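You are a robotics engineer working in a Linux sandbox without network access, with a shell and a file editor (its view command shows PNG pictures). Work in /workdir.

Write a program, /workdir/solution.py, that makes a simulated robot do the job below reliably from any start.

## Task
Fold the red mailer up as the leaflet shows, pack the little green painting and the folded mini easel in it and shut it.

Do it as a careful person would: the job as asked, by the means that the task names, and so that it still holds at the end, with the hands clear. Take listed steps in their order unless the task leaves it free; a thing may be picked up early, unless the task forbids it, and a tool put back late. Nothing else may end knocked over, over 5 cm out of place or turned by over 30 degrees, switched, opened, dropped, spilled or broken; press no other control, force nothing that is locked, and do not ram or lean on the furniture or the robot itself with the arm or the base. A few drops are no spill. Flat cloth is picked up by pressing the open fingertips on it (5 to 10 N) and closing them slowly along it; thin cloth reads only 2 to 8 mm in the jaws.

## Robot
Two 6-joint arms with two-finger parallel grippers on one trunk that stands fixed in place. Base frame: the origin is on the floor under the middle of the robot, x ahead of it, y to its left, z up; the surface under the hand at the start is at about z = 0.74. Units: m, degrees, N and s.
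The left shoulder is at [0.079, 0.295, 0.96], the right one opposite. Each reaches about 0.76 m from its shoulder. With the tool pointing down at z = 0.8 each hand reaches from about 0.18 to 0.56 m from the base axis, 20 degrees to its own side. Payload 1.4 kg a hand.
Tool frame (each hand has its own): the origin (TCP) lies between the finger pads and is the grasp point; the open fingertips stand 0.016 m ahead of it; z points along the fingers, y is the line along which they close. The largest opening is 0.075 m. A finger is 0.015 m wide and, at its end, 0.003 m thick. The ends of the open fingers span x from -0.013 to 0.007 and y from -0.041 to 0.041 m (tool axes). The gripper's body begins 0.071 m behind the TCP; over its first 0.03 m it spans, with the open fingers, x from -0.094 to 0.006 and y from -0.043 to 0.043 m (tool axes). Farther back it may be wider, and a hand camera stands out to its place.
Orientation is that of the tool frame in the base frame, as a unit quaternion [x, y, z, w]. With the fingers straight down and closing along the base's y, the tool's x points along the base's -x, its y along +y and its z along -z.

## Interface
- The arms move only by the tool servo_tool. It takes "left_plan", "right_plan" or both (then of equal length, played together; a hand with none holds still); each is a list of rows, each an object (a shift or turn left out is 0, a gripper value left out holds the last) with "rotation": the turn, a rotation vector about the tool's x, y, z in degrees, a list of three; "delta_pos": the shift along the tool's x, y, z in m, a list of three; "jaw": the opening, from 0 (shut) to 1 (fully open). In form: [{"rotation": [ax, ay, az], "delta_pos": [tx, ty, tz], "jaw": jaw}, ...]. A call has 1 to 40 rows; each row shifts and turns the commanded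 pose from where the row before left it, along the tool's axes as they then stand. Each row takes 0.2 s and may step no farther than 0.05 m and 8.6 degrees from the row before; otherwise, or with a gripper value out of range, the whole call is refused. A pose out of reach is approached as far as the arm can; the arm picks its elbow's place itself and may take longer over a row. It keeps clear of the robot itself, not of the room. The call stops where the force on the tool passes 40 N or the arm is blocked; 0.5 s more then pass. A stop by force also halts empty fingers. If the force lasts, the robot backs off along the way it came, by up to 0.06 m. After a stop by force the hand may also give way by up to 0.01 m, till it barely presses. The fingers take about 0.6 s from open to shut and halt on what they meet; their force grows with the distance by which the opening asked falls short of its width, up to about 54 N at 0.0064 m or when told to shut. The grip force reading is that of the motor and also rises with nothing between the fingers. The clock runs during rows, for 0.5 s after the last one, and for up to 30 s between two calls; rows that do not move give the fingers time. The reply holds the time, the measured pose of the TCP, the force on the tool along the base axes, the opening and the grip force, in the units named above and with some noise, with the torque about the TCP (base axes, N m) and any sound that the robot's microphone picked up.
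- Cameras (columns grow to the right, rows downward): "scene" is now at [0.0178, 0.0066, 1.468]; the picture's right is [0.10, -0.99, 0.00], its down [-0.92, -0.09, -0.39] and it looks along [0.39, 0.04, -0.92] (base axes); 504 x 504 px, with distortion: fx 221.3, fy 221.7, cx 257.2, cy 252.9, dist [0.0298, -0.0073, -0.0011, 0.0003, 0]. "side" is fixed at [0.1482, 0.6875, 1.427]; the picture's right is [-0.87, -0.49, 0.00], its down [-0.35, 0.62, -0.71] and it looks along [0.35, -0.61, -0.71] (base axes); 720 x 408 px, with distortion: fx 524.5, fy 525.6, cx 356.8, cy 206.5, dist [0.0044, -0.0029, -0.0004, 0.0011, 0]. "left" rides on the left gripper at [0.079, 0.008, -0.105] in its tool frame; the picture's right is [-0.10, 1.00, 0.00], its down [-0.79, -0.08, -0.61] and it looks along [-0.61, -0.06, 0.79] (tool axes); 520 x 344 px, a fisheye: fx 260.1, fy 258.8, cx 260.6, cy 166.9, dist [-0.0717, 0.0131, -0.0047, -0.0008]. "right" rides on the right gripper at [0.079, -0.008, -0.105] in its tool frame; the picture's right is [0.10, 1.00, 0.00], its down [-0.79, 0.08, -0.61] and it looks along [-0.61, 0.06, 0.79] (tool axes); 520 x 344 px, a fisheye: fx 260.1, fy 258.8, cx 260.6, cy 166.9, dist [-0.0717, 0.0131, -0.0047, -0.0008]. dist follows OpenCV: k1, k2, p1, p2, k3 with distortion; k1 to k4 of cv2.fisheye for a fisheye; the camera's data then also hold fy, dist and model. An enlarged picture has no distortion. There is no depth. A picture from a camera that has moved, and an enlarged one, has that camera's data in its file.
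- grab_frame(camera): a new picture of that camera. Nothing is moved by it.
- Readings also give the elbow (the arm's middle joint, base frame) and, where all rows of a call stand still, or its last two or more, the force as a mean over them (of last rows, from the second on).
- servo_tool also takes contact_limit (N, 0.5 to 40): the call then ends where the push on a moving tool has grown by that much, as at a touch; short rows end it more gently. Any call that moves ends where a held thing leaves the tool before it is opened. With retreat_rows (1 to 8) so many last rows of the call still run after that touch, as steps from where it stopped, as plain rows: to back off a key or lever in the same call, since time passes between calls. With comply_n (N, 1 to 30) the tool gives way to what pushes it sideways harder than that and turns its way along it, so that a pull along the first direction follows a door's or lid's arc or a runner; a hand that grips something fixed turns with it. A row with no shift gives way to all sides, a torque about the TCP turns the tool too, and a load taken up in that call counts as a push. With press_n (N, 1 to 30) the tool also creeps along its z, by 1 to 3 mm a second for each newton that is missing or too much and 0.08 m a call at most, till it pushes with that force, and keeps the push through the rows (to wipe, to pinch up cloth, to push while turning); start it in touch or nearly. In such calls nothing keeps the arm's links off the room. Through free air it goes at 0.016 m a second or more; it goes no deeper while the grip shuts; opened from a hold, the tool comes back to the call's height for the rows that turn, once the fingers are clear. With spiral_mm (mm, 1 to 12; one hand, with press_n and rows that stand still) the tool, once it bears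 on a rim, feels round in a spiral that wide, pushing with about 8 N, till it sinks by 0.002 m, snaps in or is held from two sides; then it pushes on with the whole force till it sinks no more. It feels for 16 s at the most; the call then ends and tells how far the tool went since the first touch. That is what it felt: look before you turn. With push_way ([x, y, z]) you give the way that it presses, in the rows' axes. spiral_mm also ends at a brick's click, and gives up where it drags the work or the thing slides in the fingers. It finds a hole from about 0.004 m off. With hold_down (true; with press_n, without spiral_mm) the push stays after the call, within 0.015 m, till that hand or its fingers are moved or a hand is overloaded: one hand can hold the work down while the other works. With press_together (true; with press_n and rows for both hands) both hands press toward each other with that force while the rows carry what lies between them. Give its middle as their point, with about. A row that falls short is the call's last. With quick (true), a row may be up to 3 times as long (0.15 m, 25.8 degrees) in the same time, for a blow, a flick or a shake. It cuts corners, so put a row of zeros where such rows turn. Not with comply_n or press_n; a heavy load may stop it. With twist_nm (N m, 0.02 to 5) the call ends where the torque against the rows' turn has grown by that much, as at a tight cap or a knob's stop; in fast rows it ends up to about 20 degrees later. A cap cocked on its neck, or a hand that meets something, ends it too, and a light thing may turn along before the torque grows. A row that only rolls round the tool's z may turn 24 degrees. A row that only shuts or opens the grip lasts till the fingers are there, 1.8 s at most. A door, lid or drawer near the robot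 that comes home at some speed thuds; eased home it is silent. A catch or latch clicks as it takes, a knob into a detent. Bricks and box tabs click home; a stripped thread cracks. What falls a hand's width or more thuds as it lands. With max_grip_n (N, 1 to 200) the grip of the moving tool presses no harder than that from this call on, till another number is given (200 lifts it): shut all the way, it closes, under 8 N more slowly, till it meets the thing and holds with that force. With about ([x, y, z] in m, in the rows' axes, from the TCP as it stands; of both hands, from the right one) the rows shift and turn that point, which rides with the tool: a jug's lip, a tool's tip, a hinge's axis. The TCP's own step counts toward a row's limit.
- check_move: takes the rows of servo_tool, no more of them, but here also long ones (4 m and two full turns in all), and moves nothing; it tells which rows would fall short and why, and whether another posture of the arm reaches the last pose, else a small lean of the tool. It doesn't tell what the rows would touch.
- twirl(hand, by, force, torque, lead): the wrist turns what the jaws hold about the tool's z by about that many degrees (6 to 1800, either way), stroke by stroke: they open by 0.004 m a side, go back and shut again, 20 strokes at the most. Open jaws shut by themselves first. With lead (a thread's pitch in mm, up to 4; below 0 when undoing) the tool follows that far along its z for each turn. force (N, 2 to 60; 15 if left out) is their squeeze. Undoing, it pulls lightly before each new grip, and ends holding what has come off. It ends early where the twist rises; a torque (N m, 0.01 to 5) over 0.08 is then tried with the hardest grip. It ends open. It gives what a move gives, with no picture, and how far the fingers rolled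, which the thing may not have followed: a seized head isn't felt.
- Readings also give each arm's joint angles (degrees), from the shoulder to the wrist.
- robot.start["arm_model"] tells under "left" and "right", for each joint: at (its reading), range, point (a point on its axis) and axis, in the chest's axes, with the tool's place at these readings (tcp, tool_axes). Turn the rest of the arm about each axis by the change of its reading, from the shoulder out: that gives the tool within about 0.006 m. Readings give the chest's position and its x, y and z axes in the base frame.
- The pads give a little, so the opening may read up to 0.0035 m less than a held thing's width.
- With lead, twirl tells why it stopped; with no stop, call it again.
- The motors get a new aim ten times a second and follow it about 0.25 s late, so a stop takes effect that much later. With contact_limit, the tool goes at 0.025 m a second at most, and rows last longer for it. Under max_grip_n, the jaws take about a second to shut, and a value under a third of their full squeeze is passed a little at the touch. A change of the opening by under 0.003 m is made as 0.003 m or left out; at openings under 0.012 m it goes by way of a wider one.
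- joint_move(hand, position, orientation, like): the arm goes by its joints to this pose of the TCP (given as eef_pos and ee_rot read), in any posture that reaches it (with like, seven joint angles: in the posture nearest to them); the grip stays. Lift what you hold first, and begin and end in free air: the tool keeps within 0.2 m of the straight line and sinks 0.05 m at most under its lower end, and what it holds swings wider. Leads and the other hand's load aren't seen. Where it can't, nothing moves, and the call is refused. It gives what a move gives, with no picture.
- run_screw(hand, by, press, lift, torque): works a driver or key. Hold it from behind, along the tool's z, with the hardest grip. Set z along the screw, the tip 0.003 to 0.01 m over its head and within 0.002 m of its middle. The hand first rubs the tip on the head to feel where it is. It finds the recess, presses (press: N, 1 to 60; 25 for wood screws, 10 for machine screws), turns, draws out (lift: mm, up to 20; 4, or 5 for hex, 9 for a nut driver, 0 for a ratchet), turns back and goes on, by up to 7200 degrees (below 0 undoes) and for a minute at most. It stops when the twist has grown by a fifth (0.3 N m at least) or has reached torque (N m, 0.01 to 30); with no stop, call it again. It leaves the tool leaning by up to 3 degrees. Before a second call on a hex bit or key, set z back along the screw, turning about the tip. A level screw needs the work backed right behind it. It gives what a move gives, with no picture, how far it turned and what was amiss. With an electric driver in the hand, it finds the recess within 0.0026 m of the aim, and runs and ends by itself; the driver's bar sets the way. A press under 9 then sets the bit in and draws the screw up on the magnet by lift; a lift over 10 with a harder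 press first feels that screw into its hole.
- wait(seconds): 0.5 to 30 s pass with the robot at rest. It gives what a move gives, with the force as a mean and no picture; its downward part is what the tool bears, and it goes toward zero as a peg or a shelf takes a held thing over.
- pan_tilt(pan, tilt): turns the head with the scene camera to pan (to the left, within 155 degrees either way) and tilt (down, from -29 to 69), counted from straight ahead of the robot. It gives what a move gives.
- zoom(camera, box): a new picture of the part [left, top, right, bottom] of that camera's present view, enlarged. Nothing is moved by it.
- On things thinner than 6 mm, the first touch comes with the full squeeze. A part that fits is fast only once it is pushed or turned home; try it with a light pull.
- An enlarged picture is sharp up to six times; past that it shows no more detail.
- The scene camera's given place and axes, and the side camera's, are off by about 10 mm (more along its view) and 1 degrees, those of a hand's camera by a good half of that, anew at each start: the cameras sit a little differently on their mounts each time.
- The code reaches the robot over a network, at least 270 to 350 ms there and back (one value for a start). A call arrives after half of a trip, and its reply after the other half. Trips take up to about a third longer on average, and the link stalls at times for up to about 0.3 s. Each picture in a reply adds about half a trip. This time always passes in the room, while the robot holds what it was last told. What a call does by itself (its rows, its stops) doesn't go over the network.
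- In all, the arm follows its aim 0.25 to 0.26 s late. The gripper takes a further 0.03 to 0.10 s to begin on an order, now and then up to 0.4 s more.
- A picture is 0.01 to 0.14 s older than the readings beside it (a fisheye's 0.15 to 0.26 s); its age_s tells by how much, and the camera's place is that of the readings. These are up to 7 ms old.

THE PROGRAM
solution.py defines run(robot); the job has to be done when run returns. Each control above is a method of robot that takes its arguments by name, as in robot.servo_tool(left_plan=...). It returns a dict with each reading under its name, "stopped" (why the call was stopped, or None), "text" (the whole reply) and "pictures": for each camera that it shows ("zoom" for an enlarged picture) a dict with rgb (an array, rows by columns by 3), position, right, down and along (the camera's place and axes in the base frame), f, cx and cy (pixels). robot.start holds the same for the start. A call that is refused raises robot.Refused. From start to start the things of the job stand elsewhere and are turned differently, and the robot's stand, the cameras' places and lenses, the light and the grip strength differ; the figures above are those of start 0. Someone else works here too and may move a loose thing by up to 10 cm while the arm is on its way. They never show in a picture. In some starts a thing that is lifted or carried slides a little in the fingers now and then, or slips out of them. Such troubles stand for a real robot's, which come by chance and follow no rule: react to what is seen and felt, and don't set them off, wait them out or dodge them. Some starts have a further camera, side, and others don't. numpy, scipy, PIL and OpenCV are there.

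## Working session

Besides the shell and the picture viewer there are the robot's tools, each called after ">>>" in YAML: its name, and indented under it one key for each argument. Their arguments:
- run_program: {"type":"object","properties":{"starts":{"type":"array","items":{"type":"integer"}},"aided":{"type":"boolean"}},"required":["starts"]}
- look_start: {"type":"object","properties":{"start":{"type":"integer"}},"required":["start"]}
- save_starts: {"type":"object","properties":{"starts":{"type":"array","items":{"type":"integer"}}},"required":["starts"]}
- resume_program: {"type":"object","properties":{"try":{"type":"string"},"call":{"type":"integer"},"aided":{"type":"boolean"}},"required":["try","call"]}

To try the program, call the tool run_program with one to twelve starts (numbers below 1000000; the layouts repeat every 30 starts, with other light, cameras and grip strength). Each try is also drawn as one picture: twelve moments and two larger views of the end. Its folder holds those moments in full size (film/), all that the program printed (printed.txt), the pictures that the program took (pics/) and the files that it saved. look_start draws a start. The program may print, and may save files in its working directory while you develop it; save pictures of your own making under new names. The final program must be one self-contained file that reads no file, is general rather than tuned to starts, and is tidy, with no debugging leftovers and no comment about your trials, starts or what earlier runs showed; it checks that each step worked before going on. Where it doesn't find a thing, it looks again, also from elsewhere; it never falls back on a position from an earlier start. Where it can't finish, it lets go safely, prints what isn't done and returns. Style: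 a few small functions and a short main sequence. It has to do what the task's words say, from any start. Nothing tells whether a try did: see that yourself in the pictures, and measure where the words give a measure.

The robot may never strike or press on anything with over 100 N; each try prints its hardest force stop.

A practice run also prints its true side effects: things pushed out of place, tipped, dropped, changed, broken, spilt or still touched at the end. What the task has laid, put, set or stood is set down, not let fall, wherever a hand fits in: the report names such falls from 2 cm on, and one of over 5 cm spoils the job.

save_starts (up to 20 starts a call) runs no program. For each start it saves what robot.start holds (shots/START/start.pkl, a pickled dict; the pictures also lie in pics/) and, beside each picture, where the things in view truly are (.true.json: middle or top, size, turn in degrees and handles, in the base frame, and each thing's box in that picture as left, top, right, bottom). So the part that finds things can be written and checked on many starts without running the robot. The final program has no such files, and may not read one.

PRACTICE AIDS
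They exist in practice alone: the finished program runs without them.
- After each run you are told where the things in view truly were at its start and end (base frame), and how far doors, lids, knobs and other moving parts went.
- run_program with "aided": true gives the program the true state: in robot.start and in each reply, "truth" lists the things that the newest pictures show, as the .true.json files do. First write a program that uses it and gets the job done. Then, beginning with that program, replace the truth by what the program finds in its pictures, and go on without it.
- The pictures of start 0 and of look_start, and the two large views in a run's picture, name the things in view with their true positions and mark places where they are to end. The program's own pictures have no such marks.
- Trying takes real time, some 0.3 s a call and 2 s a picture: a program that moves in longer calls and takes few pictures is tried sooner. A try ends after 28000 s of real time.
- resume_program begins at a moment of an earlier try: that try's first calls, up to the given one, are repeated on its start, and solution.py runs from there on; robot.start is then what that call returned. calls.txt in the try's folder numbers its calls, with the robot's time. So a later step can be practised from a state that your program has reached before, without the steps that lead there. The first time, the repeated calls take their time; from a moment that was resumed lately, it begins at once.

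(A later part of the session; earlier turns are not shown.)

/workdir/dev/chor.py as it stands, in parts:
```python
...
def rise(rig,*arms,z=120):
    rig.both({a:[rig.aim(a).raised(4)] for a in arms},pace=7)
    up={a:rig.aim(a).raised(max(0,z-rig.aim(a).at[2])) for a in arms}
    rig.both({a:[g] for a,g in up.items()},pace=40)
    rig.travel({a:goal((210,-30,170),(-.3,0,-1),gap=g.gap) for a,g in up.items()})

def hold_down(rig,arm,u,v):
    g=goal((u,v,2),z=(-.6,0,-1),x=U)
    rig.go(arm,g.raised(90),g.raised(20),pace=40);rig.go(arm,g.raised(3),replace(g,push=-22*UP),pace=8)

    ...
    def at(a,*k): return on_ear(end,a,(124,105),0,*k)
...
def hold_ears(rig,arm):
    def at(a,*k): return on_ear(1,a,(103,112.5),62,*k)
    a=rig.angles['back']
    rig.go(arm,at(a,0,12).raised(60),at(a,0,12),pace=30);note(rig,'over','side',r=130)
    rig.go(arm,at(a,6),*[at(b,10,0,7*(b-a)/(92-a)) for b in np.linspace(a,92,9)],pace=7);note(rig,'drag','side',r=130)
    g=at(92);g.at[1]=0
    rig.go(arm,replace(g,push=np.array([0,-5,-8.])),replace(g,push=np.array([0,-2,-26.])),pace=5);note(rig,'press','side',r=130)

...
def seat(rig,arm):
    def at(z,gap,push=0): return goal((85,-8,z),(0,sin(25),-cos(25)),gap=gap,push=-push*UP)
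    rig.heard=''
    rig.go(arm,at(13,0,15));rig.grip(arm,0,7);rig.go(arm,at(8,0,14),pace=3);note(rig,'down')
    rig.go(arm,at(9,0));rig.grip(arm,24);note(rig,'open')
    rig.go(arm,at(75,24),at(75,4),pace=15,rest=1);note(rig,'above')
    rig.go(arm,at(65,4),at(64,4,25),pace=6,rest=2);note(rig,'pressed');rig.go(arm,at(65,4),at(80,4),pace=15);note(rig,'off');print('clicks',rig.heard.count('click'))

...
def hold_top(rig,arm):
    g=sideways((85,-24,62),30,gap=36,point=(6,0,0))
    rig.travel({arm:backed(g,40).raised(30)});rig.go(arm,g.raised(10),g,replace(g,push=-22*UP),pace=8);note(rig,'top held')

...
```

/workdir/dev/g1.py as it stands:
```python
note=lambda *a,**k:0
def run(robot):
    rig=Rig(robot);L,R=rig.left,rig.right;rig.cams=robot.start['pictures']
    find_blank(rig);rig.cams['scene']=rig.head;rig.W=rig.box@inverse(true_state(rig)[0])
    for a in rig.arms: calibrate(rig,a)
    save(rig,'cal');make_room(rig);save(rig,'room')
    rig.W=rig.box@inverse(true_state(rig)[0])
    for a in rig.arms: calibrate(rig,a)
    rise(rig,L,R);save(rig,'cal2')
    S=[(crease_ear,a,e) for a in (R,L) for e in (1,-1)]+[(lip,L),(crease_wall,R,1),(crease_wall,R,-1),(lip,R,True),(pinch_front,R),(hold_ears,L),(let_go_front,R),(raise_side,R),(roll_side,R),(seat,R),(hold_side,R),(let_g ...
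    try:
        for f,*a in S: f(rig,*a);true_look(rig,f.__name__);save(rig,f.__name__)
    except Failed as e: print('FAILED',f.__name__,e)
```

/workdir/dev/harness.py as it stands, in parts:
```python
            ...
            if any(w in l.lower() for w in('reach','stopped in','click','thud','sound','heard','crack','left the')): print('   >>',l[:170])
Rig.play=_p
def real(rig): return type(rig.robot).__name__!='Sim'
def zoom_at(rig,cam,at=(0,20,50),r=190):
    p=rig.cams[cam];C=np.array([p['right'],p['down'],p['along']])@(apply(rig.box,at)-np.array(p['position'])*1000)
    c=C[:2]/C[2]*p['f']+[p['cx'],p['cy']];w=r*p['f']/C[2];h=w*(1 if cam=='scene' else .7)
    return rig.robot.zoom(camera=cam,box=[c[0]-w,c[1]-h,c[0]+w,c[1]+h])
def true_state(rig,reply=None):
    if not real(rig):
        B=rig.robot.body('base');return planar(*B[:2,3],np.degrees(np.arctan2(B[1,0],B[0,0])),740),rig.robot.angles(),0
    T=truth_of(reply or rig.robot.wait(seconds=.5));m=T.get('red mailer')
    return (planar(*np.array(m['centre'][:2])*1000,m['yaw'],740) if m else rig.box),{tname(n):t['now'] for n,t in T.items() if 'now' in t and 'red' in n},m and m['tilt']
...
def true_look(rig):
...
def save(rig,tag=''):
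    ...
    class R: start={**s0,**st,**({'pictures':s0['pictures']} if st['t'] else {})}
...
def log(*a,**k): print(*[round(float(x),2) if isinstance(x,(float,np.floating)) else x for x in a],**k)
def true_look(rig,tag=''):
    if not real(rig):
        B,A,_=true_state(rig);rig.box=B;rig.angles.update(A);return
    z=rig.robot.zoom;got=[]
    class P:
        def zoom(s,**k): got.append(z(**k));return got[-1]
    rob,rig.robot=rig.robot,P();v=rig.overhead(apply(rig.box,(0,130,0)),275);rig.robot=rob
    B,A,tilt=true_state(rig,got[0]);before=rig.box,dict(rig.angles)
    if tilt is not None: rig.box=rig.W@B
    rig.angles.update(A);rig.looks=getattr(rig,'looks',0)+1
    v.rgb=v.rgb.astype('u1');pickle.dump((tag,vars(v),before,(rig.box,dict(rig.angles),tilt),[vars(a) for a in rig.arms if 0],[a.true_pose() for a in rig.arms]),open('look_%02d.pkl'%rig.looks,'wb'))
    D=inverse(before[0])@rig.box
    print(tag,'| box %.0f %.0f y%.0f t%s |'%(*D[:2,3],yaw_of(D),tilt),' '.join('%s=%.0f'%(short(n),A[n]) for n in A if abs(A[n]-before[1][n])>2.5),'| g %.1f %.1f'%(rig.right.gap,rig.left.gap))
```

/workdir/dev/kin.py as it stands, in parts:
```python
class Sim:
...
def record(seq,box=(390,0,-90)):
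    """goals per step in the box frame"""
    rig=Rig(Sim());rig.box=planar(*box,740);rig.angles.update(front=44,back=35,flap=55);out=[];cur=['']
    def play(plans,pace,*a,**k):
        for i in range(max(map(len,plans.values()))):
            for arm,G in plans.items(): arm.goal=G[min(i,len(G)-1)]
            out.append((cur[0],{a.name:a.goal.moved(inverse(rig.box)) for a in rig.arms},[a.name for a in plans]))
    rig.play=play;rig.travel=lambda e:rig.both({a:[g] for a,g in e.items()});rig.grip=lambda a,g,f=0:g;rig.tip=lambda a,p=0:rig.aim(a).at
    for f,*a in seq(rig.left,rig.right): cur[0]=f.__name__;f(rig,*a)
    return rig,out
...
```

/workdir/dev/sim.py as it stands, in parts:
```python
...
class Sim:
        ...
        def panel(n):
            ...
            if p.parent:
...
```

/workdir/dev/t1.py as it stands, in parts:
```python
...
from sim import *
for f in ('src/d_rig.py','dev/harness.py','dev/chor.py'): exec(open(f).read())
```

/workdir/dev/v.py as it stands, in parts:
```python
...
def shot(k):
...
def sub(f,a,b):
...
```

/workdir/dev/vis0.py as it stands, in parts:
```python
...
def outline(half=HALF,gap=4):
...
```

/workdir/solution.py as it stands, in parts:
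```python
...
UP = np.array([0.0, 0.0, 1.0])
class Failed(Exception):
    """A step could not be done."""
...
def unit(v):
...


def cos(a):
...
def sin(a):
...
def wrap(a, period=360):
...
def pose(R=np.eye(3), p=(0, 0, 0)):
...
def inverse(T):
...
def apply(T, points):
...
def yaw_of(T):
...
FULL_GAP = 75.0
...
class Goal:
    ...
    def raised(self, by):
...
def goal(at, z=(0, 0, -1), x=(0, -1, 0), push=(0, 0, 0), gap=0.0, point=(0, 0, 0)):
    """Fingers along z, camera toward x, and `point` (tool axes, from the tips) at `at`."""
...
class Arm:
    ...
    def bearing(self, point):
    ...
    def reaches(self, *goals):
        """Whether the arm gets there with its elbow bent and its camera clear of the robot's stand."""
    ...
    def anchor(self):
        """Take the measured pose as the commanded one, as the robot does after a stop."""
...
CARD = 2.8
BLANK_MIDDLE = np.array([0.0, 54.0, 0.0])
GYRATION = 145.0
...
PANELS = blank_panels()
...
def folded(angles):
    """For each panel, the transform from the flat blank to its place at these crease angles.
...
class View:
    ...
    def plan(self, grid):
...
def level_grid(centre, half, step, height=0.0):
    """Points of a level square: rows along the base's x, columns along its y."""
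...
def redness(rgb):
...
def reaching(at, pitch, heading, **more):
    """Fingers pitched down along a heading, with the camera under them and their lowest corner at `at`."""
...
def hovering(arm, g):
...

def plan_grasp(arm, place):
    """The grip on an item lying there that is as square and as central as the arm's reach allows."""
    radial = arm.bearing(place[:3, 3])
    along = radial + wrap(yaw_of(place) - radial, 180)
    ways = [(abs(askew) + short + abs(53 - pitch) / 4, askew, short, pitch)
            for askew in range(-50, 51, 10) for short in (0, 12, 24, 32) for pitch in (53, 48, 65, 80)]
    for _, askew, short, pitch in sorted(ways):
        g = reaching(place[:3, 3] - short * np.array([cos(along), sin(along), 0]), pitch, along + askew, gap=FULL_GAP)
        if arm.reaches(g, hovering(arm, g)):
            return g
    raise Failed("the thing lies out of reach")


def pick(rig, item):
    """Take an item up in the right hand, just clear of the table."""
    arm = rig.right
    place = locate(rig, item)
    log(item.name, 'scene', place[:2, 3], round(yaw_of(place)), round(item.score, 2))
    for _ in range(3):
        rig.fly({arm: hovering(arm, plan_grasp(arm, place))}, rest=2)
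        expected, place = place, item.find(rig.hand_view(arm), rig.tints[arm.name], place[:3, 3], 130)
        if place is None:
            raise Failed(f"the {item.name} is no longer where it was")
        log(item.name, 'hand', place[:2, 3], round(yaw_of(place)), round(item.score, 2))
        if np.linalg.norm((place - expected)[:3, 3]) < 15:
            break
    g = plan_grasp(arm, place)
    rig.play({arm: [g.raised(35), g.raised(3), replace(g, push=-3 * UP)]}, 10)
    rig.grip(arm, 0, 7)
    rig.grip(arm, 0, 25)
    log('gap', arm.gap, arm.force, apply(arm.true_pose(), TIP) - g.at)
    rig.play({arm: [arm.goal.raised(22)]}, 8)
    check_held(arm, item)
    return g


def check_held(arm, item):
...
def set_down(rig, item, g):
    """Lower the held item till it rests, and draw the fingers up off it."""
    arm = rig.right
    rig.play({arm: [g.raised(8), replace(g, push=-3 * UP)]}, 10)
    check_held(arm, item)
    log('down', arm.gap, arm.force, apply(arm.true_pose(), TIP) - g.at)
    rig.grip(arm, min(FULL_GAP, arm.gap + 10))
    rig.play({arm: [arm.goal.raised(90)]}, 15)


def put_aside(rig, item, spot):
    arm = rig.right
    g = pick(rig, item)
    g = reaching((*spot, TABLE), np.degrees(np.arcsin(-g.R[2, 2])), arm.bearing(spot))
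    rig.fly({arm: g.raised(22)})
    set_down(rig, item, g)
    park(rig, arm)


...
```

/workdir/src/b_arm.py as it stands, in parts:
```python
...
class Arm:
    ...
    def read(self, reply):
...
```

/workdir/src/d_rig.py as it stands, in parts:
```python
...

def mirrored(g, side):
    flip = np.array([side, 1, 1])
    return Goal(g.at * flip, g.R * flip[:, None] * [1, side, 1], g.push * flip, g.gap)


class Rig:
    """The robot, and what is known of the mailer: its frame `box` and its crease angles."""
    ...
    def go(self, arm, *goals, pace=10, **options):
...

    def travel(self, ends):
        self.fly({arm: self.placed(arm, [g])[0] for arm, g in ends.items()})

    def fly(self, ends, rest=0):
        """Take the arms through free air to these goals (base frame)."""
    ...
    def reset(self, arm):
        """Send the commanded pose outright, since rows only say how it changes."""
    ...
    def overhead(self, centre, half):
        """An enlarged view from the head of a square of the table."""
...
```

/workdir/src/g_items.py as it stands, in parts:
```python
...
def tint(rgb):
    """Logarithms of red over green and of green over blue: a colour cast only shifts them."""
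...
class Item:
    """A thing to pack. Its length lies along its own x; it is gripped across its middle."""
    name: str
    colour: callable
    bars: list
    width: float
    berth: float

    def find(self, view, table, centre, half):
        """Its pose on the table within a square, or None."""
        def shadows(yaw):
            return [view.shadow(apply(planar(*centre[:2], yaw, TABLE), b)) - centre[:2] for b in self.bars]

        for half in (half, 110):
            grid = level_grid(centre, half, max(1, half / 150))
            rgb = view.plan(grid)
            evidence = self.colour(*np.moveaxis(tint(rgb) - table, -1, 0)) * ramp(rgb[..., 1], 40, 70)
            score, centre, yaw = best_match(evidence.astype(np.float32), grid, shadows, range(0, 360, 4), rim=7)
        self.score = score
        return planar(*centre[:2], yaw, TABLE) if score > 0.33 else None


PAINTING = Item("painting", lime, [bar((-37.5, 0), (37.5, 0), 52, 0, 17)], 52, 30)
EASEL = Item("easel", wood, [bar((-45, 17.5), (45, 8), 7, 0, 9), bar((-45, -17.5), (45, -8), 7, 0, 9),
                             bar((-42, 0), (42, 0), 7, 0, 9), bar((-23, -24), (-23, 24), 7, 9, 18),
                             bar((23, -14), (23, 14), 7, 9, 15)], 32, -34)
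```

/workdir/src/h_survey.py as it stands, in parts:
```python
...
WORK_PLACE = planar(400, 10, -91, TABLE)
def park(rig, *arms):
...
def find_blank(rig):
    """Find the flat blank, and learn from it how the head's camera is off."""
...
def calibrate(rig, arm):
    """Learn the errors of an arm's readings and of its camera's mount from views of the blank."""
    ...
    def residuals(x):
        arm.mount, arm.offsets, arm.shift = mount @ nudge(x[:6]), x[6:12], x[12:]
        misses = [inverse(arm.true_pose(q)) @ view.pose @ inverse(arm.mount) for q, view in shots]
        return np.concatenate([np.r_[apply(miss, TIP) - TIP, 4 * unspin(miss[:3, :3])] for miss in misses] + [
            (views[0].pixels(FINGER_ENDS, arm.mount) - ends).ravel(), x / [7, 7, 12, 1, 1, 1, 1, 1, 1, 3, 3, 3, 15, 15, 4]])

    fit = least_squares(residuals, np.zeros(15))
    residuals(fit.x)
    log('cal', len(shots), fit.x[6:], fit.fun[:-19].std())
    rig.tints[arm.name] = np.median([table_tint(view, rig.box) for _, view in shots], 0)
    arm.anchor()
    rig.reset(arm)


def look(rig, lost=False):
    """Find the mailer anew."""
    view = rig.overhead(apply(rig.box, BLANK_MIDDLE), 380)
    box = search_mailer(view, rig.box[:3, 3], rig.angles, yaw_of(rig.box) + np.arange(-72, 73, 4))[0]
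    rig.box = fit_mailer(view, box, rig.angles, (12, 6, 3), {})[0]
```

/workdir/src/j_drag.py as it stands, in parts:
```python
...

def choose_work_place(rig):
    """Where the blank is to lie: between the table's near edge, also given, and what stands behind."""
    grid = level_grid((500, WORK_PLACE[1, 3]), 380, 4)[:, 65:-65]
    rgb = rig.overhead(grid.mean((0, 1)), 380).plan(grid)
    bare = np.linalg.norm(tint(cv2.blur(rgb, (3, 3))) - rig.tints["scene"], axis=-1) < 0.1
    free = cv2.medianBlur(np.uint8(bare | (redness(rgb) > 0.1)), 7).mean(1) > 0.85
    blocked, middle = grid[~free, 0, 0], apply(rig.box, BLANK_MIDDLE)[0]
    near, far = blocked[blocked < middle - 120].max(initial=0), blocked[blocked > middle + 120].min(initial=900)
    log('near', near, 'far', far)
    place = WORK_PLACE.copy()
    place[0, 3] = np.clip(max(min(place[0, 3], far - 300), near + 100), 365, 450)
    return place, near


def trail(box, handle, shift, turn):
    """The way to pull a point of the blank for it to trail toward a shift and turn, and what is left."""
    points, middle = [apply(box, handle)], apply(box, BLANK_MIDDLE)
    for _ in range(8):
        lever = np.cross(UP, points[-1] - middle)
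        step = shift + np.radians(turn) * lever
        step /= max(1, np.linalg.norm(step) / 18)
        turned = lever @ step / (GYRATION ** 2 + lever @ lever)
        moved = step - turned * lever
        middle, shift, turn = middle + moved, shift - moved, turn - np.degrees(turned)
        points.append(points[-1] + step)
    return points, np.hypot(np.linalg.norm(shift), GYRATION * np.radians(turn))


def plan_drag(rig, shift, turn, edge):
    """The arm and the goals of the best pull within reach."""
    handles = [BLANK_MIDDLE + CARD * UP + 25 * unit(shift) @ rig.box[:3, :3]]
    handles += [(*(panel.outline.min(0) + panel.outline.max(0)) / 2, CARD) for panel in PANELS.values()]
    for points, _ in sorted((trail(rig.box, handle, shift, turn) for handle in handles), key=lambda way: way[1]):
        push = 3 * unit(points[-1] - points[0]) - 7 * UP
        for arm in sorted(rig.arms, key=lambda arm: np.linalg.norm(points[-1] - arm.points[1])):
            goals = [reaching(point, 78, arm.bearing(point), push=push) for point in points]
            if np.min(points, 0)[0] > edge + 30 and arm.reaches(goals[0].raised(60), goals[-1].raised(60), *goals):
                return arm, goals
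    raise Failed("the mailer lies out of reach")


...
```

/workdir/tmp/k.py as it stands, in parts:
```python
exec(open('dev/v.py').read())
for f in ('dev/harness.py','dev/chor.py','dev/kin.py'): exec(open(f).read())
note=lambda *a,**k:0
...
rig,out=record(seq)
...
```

```bash
cd /workdir; python3 - <<'E'
exec(open('dev/v.py').read())
sub('dev/kin.py',"rig.play=play;","rig.play=play;rig.fly=lambda e,rest=0:play({a:[g] for a,g in e.items()},0);")
E
python3 tmp/k.py "[(x,y,-90) for x in (450,470,490,510) for y in (0,20)]"; python3 - <<'E'
exec(open('/workdir/dev/v.py').read())
for k in (2,10,1,9):
    st,T=shot(k);print(k,{n:(t['centre'],t.get('yaw')) for n,t in T.items() if n in('red mailer','little green painting','folded mini easel')},st['chest position'])
E
```

```text
clicks 0
clicks 0
(450, 0, -90) crease_ear.arms=-10 crease_flap.rJ3=-1(70,76,251)
(450, 20, -90) crease_ear.arms=-10 crease_ear.rJ3=-1(123,82,37) crease_ear.rJ4=-1(120,82,40) crease_flap.rJ4=-1(70,76,251)
(470, 0, -90) crease_ear.rJ3=-1(25,82,120) crease_ear.rJ4=-1(120,82,40) crease_ear.arms=-7 crease_ear.lJ3=-1(-126,82,34) crease_ear.lJ4=-1(-123,82,37) crease_wall.rJ3=-1(61,121,109) crease_flap.rJ4=-1(25,72,212) rise.rJ4=-1(70,45,258) tuck.lJ3=-1(19,34,153)
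(470, 20, -90) crease_ear.rJ3=-1(131,82,26) crease_ear.rJ4=-1(25,82,92) crease_ear.arms=-8 crease_ear.lJ3=-1(-120,82,40) crease_wall.rJ3=-1(61,121,109) crease_flap.rJ4=-1(70,45,254) crease_flap.rJ3=-1(25,72,212) rise.rJ4=-1(70,45,258) tuck.lJ3=-1(19,51,153) tuck.lJ4=-1(19,34,153)
(490, 0, -90) crease_ear.lJ4=-1(-131,82,26) crease_ear.lJ3=-1(-134,82,22) crease_ear.rJ3=-1(25,82,2) crease_ear.rJ4=-1(25,82,92) crease_ear.arms=-6 crease_wall.rJ3=-1(61,110,30) crease_wing.rJ4=-1(147,104,127) crease_wing.lJ4=-1(-147,104,127) crease_flap.rJ3=-1(25,59,212) crease_flap.rJ4=-1(24,44,211) rise.rJ4=-1(70,45,258) tuck.lJ3=-1(19,40,161) tuck.lJ4=-1(19,34,153)
(490, 20, -90) crease_ear.lJ4=-1(-129,82,30) crease_ear.rJ4=-1(25,82,92) crease_ear.rJ3=-1(25,82,2) crease_ear.arms=-6 crease_ear.lJ3=-1(-131,82,26) crease_wall.rJ3=-1(61,110,30) lip.rJ4=0 crease_wing.lJ4=-1(-147,104,127) crease_flap.rJ3=-1(25,52,212) crease_flap.rJ4=-1(24,44,211) rise.rJ4=-1(70,45,258) tuck.lJ3=-1(19,40,161) tuck.lJ4=-1(19,34,153)
(510, 0, -90) crease_ear.lJ4=-1(-144,82,90) crease_ear.lJ3=-1(-144,82,0) crease_ear.rJ4=-1(25,82,92) crease_ear.rJ3=-1(25,82,2) crease_ear.arms=-4 lip.lJ4=-1(-195,0,40) crease_wall.rJ4=-1(61,121,109) crease_wall.rJ3=-1(61,93,45) lip.rJ4=-1(192,0,44) crease_wing.rJ4=-1(147,104,127) crease_wing.rJ3=-1(116,104,111) crease_wing.lJ4=-1(-147,104,127) crease_wing.lJ3=-1(-116,104,111) crease_flap.rJ4=-1(24,31,205) crease_flap.rJ3=-1(24,44,211) rise.rJ3=-1(70,45,258) tuck.lJ4=-1(-110,69,219) tuck.lJ3=-1(19,35,176)
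(510, 20, -90) crease_ear.lJ4=-1(-144,82,90) crease_ear.lJ3=-1(-138,82,9) crease_ear.rJ4=-1(25,82,92) crease_ear.rJ3=-1(25,82,2) crease_ear.arms=-5 lip.lJ4=0 crease_wall.rJ4=-1(61,121,109) crease_wall.rJ3=-1(61,93,45) lip.rJ4=-1(192,0,44) lip.rJ3=-1(199,0,37) crease_wing.rJ4=-1(147,104,127) crease_wing.rJ3=-1(116,104,111) crease_wing.lJ4=-1(-147,104,127) crease_wing.lJ3=-1(-116,104,111) crease_flap.rJ3=-1(24,31,205) crease_flap.rJ4=-1(25,28,202) rise.rJ3=-1(70,45,258) tuck.lJ4=-1(-110,69,219) tuck.lJ3=-1(19,55,199)
2 {'red mailer': ([0.495, 0.261, 0.741], -75.0), 'little green painting': ([0.464, -0.078, 0.748], -67.0), 'folded mini easel': ([0.581, -0.082, 0.749], -31.0)} [-0.0001, -0.0001, 0.9601]
10 {'red mailer': ([0.473, 0.159, 0.741], -95.0), 'little green painting': ([0.449, -0.148, 0.748], 38.0), 'folded mini easel': ([0.646, -0.089, 0.749], -153.0)} [-0.0001, -0.0, 0.9601]
1 {'red mailer': ([0.3, 0.062, 0.741], -66.0), 'little green painting': ([0.33, -0.217, 0.748], 172.0), 'folded mini easel': ([0.509, -0.091, 0.749], 114.0)} [0.0001, -0.0001, 0.96]
9 {'red mailer': ([0.374, 0.127, 0.741], -101.0), 'little green painting': ([0.402, -0.157, 0.748], 43.0), 'folded mini easel': ([0.514, -0.09, 0.749], 87.0)} [0.0002, -0.0, 0.9599]
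```

View /workdir/runs/065_start10/film.png

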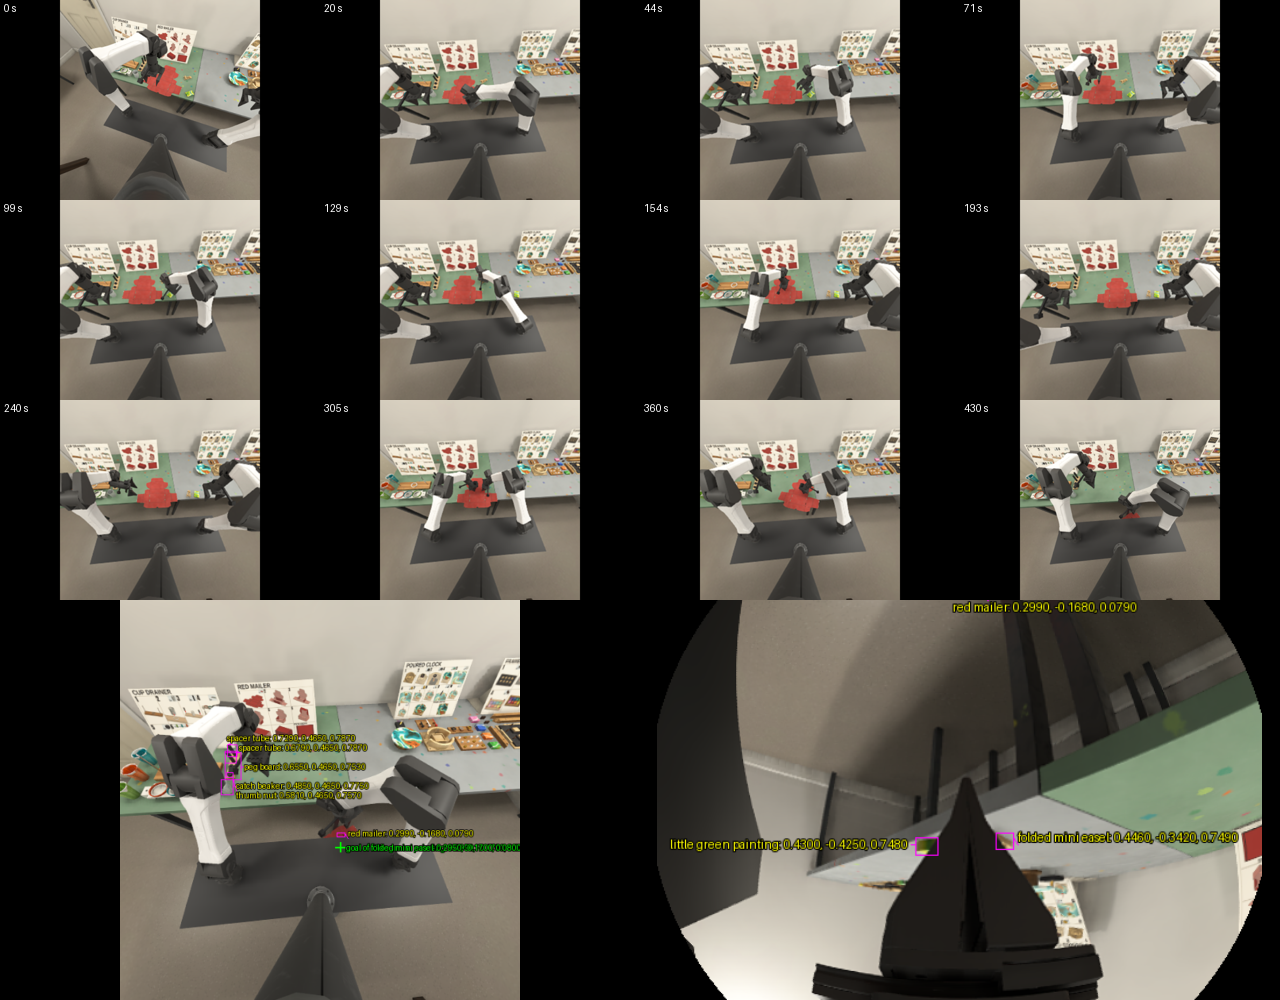

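```bash
cd /workdir; cp dev/chor.py dev/chor_065.py; python3 - <<'E'
exec(open('dev/v.py').read())
# adaptive press
sub('src/d_rig.py','''    def travel(self, ends):''','''    def press(self, arm, g, force, pace=8, rest=0):
        """Bear down at a goal with this force, or with less where the robot's limit is near."""
        self.go(arm, replace(g, push=g.push - force / 2 * UP), pace=pace)
        spare = (FORCE_CEILING - np.linalg.norm(arm.force)) / 1.2
        self.go(arm, replace(g, push=g.push - min(force, force / 2 + spare) * UP), pace=pace, rest=rest)

    def travel(self, ends):''')
sub('src/d_rig.py','''def mirrored(g, side):''','''FORCE_CEILING = 32.0


def mirrored(g, side):''')
sub('dev/chor.py',"rig.go(arm,g.raised(3),replace(g,push=-22*UP),pace=8)","rig.go(arm,g.raised(3),pace=8);rig.press(arm,g,22)")
sub('dev/chor.py',"rig.go(arm,replace(g,push=np.array([0,-5,-8.])),replace(g,push=np.array([0,-2,-26.])),pace=5)","rig.go(arm,replace(g,push=np.array([0,-5,-8.])),pace=5);rig.press(arm,replace(g,push=-3*V),26,5)")
sub('dev/chor.py',"rig.go(arm,at(65,4),at(64,4,25),pace=6,rest=2)","rig.go(arm,at(65,4),pace=6);rig.press(arm,at(64,4),25,6,2)")
sub('dev/chor.py',"rig.go(arm,g.raised(10),g,replace(g,push=-22*UP),pace=8)","rig.go(arm,g.raised(10),g,pace=8);rig.press(arm,g,22)")
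# frame
sub('src/h_survey.py','''def look(rig, lost=False):''','''def calibrate_arms(rig):
    """Calibrate both arms, and put the error that they share down to the head's camera."""
    for arm in rig.arms:
        calibrate(rig, arm)
    back = pose(p=-np.mean([arm.shift for arm in rig.arms], 0) * [1, 1, 0])
    rig.box, rig.correction = back @ rig.box, back @ rig.correction
    for arm in rig.arms:
        arm.shift = apply(back, arm.shift)
        arm.anchor()
        rig.reset(arm)


def look(rig, lost=False):''')
sub('src/h_survey.py','''for _, view in shots], 0)
    arm.anchor()
    rig.reset(arm)
''','''for _, view in shots], 0)
''')
# drag
s=open('src/j_drag.py').read()
s=s[:s.index('def choose_work_place')]+'''def survey_table(rig):
    """How far from the robot the table begins, and where it stops being free behind the blank."""
    grid = level_grid((500, WORK_PLACE[1, 3]), 380, 4)[:, 65:-65]
    rgb = rig.overhead(grid.mean((0, 1)), 380).plan(grid)
    bare = np.linalg.norm(tint(cv2.blur(rgb, (3, 3))) - rig.tints["scene"], axis=-1) < 0.1
    free = cv2.medianBlur(np.uint8(bare | (redness(rgb) > 0.1)), 7).mean(1) > 0.85
    blocked, middle = grid[~free, 0, 0], apply(rig.box, BLANK_MIDDLE)[0]
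    return blocked[blocked < middle - 120].max(initial=0), blocked[blocked > middle + 120].min(initial=900)


def work_place(rig, farthest=442):
    """Where the mailer is to lie: within both hands' reach, and as far as can be on the free table."""
    near, far = rig.table
    place = WORK_PLACE.copy()
    place[0, 3] = np.clip(max(min(place[0, 3], far - 300), near + 115), 365, farthest)
    return place


'''+s[s.index('def trail'):s.index('def plan_drag')]+'''def plan_drag(rig, shift, turn, weight):
    """The arm and the goals of the best pull within reach."""
    flat = [panel for name, panel in PANELS.items() if folded(rig.angles)[name][2, 2] > cos(15)]
    handles = [BLANK_MIDDLE + CARD * UP + 25 * unit(shift) @ rig.box[:3, :3]]
    handles += [(*(panel.outline.min(0) + panel.outline.max(0)) / 2, CARD) for panel in flat]
    for points, _ in sorted((trail(rig.box, handle, shift, turn) for handle in handles), key=lambda way: way[1]):
        push = 3 * unit(points[-1] - points[0]) - weight * UP
        for arm in sorted(rig.arms, key=lambda arm: np.linalg.norm(points[-1] - arm.points[1])):
            goals = [reaching(point, 78, arm.bearing(point), push=push) for point in points]
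            if np.min(points, 0)[0] > rig.table[0] + 30 and arm.reaches(goals[0].raised(70), goals[-1].raised(70), *goals):
                return arm, goals
    raise Failed("the mailer lies out of reach")


def drag_blank(rig, place):
    """Slide the blank to its place under the fingertips: first along, then round."""
    weight, before = 8, np.inf
    for _ in range(20):
        look(rig, lost=True)
        shift, turn = apply(place, BLANK_MIDDLE) - apply(rig.box, BLANK_MIDDLE), wrap(yaw_of(place) - yaw_of(rig.box))
        log('drag', shift[:2].round(), round(turn), end=' ')
        if np.linalg.norm(shift) < 12 and abs(turn) < 3.5:
            return
        left = np.hypot(np.linalg.norm(shift), GYRATION * np.radians(turn))
        weight, before = min(14, weight + 2 * (left > 0.85 * before)), left
        arm, goals = plan_drag(rig, 1.25 * shift, 1.25 * turn * (np.linalg.norm(shift) < 70), weight)
        rig.fly({arm: goals[0].raised(70)})
        rig.play({arm: [goals[0].raised(6), replace(goals[0], push=-weight * UP)]}, 12)
        rig.play({arm: goals}, 20)
        log(arm.name[0], weight, arm.force[2], end=' | ')
        rig.play({arm: [goals[-1].raised(70)]}, 20)
        park(rig, arm)
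    raise Failed("the mailer does not slide to where both hands can fold it")
'''
open('src/j_drag.py','w').write(s)
# goods
sub('src/g_items.py','''it is gripped across its middle."""''','''it is gripped across, `waist` from its middle."""''')
sub('src/g_items.py','''    width: float
''','''    waist: float
    width: float
''')
sub('src/g_items.py',"0, 17)], 52, 30)","0, 17)], 0, 52, 30)")
sub('src/g_items.py',"7, 9, 15)], 32, -34)","7, 9, 15)], 8, 30, -34)")
s=open('src/i_goods.py').read()
s=s[:s.index('def plan_grasp')]+'''def plan_grasp(arm, item, place):
    """The squarest grip within reach on an item lying there, and how far short of its middle that is."""
    radial = arm.bearing(place[:3, 3])
    along = radial + wrap(yaw_of(place) - radial, 180)
    waist = -item.waist * cos(along - yaw_of(place))
    ways = [(abs(askew) + abs(short - waist) + abs(53 - pitch) / 4, askew, short, pitch)
            for askew in range(-50, 51, 10) for short in (waist, 14, 23, 32) for pitch in (53, 48, 65, 80)]
    for _, askew, short, pitch in sorted(ways):
        g = reaching(place[:3, 3] - short * np.array([cos(along), sin(along), 0]), pitch, along + askew, gap=FULL_GAP)
        if arm.reaches(g, hovering(arm, g)):
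            return g, short
    raise Failed(f"the {item.name} lies out of reach")


'''+s[s.index('def pick'):]
s=s.replace("hovering(arm, plan_grasp(arm, place))","hovering(arm, plan_grasp(arm, item, place)[0])").replace("g = plan_grasp(arm, place)","g, short = plan_grasp(arm, item, place)").replace("    check_held(arm, item)\n    return g\n","    check_held(arm, item)\n    return g, short\n").replace("g = pick(rig, item)","g = pick(rig, item)[0]").replace("    pick(rig, item)\n    g = reaching((item.berth, 1, CARD)","    short = pick(rig, item)[1]\n    g = reaching((item.berth, 1 - short, CARD)")
open('src/i_goods.py','w').write(s)
sub('dev/harness.py',"Rig.play=_p\n","""Rig.play=_p
_take=Rig.take;FMAX={}
def _t(s,r):
    _take(s,r)
    for a in s.arms: FMAX[a.name[0]]=max(FMAX.get(a.name[0],0),np.linalg.norm(a.force))
    return r
Rig.take=_t
""")
sub('dev/harness.py',"'| g %.1f %.1f'%(rig.right.gap,rig.left.gap))","'| g %.1f %.1f f %.0f %.0f'%(rig.right.gap,rig.left.gap,FMAX.pop('r',0),FMAX.pop('l',0)))")
open('dev/g1.py','w').write('''def run(robot):
    rig=Rig(robot);L,R=rig.left,rig.right;rig.cams=robot.start['pictures']
    find_blank(rig);rig.cams['scene']=rig.head
    calibrate_arms(rig);rig.table=survey_table(rig);log('table',*rig.table,(rig.box-true_state(rig)[0])[:2,3]);save(rig,'cal')
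    for item,y in ((PAINTING,-420),(EASEL,-330)):
        for k in range(2):
            try: put_aside(rig,item,(max(400,rig.table[0]+70),y));break
            except Failed as e: print('FAILED',e);rig.play({R:[replace(R.goal.raised(80),gap=75)]},15);park(rig,R)
    save(rig,'aside');drag_blank(rig,work_place(rig,500));save(rig,'room')
    calibrate_arms(rig);rig.W=rig.box@inverse(true_state(rig)[0])
    rise(rig,L,R);save(rig,'cal2')
    def again(rig):
        if rig.box[0,3]>455: park(rig,L,R);drag_blank(rig,work_place(rig));rise(rig,L,R)
    S=[(crease_ear,R,-1),(crease_ear,L,-1),(again,),(crease_ear,R,1),(crease_ear,L,1),(lip,L),(crease_wall,R,1),(crease_wall,R,-1),(lip,R,True),(pinch_front,R),(hold_ears,L),(let_go_front,R),(raise_side,R),(roll_side,R),(seat,R),(hold_side,R),(let_go_ears,L),(raise_side,L),(roll_side,L),(seat,L),(rise,L),(let_go_side,R),(park,R),(pack,PAINTING),(pack,EASEL),(hold_lid,L),(crease_wing,R),(let_go,L),(crease_wing,L),(let_go_wing,R),(crease_flap,R),(rise,R),(hold_top,R),(let_go_wing,L),(tuck,L),(rise,R)]
    try:
        for f,*a in S:
            f(rig,*a);true_look(rig,f.__name__);save(rig,f.__name__)
            if np.linalg.norm((rig.box-work_place(rig))[:2,3])>90 or abs(yaw_of(rig.box)+90)>30: raise Failed('astray')
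    except Failed as e: print('FAILED',f.__name__,e)
''')
E
sed -i "s/^    log('cal'/    0 and log('cal'/" src/h_survey.py; sed -i "s/^    log(item.name, 'scene'/    0 and log(item.name, 'scene'/; s/^    log('down'/    0 and log('down'/" src/i_goods.py; ./mk2 dev/g1.py; python3 -c "import ast;ast.parse(open('/workdir/solution.py').read())"
```

```text
(no output)
```

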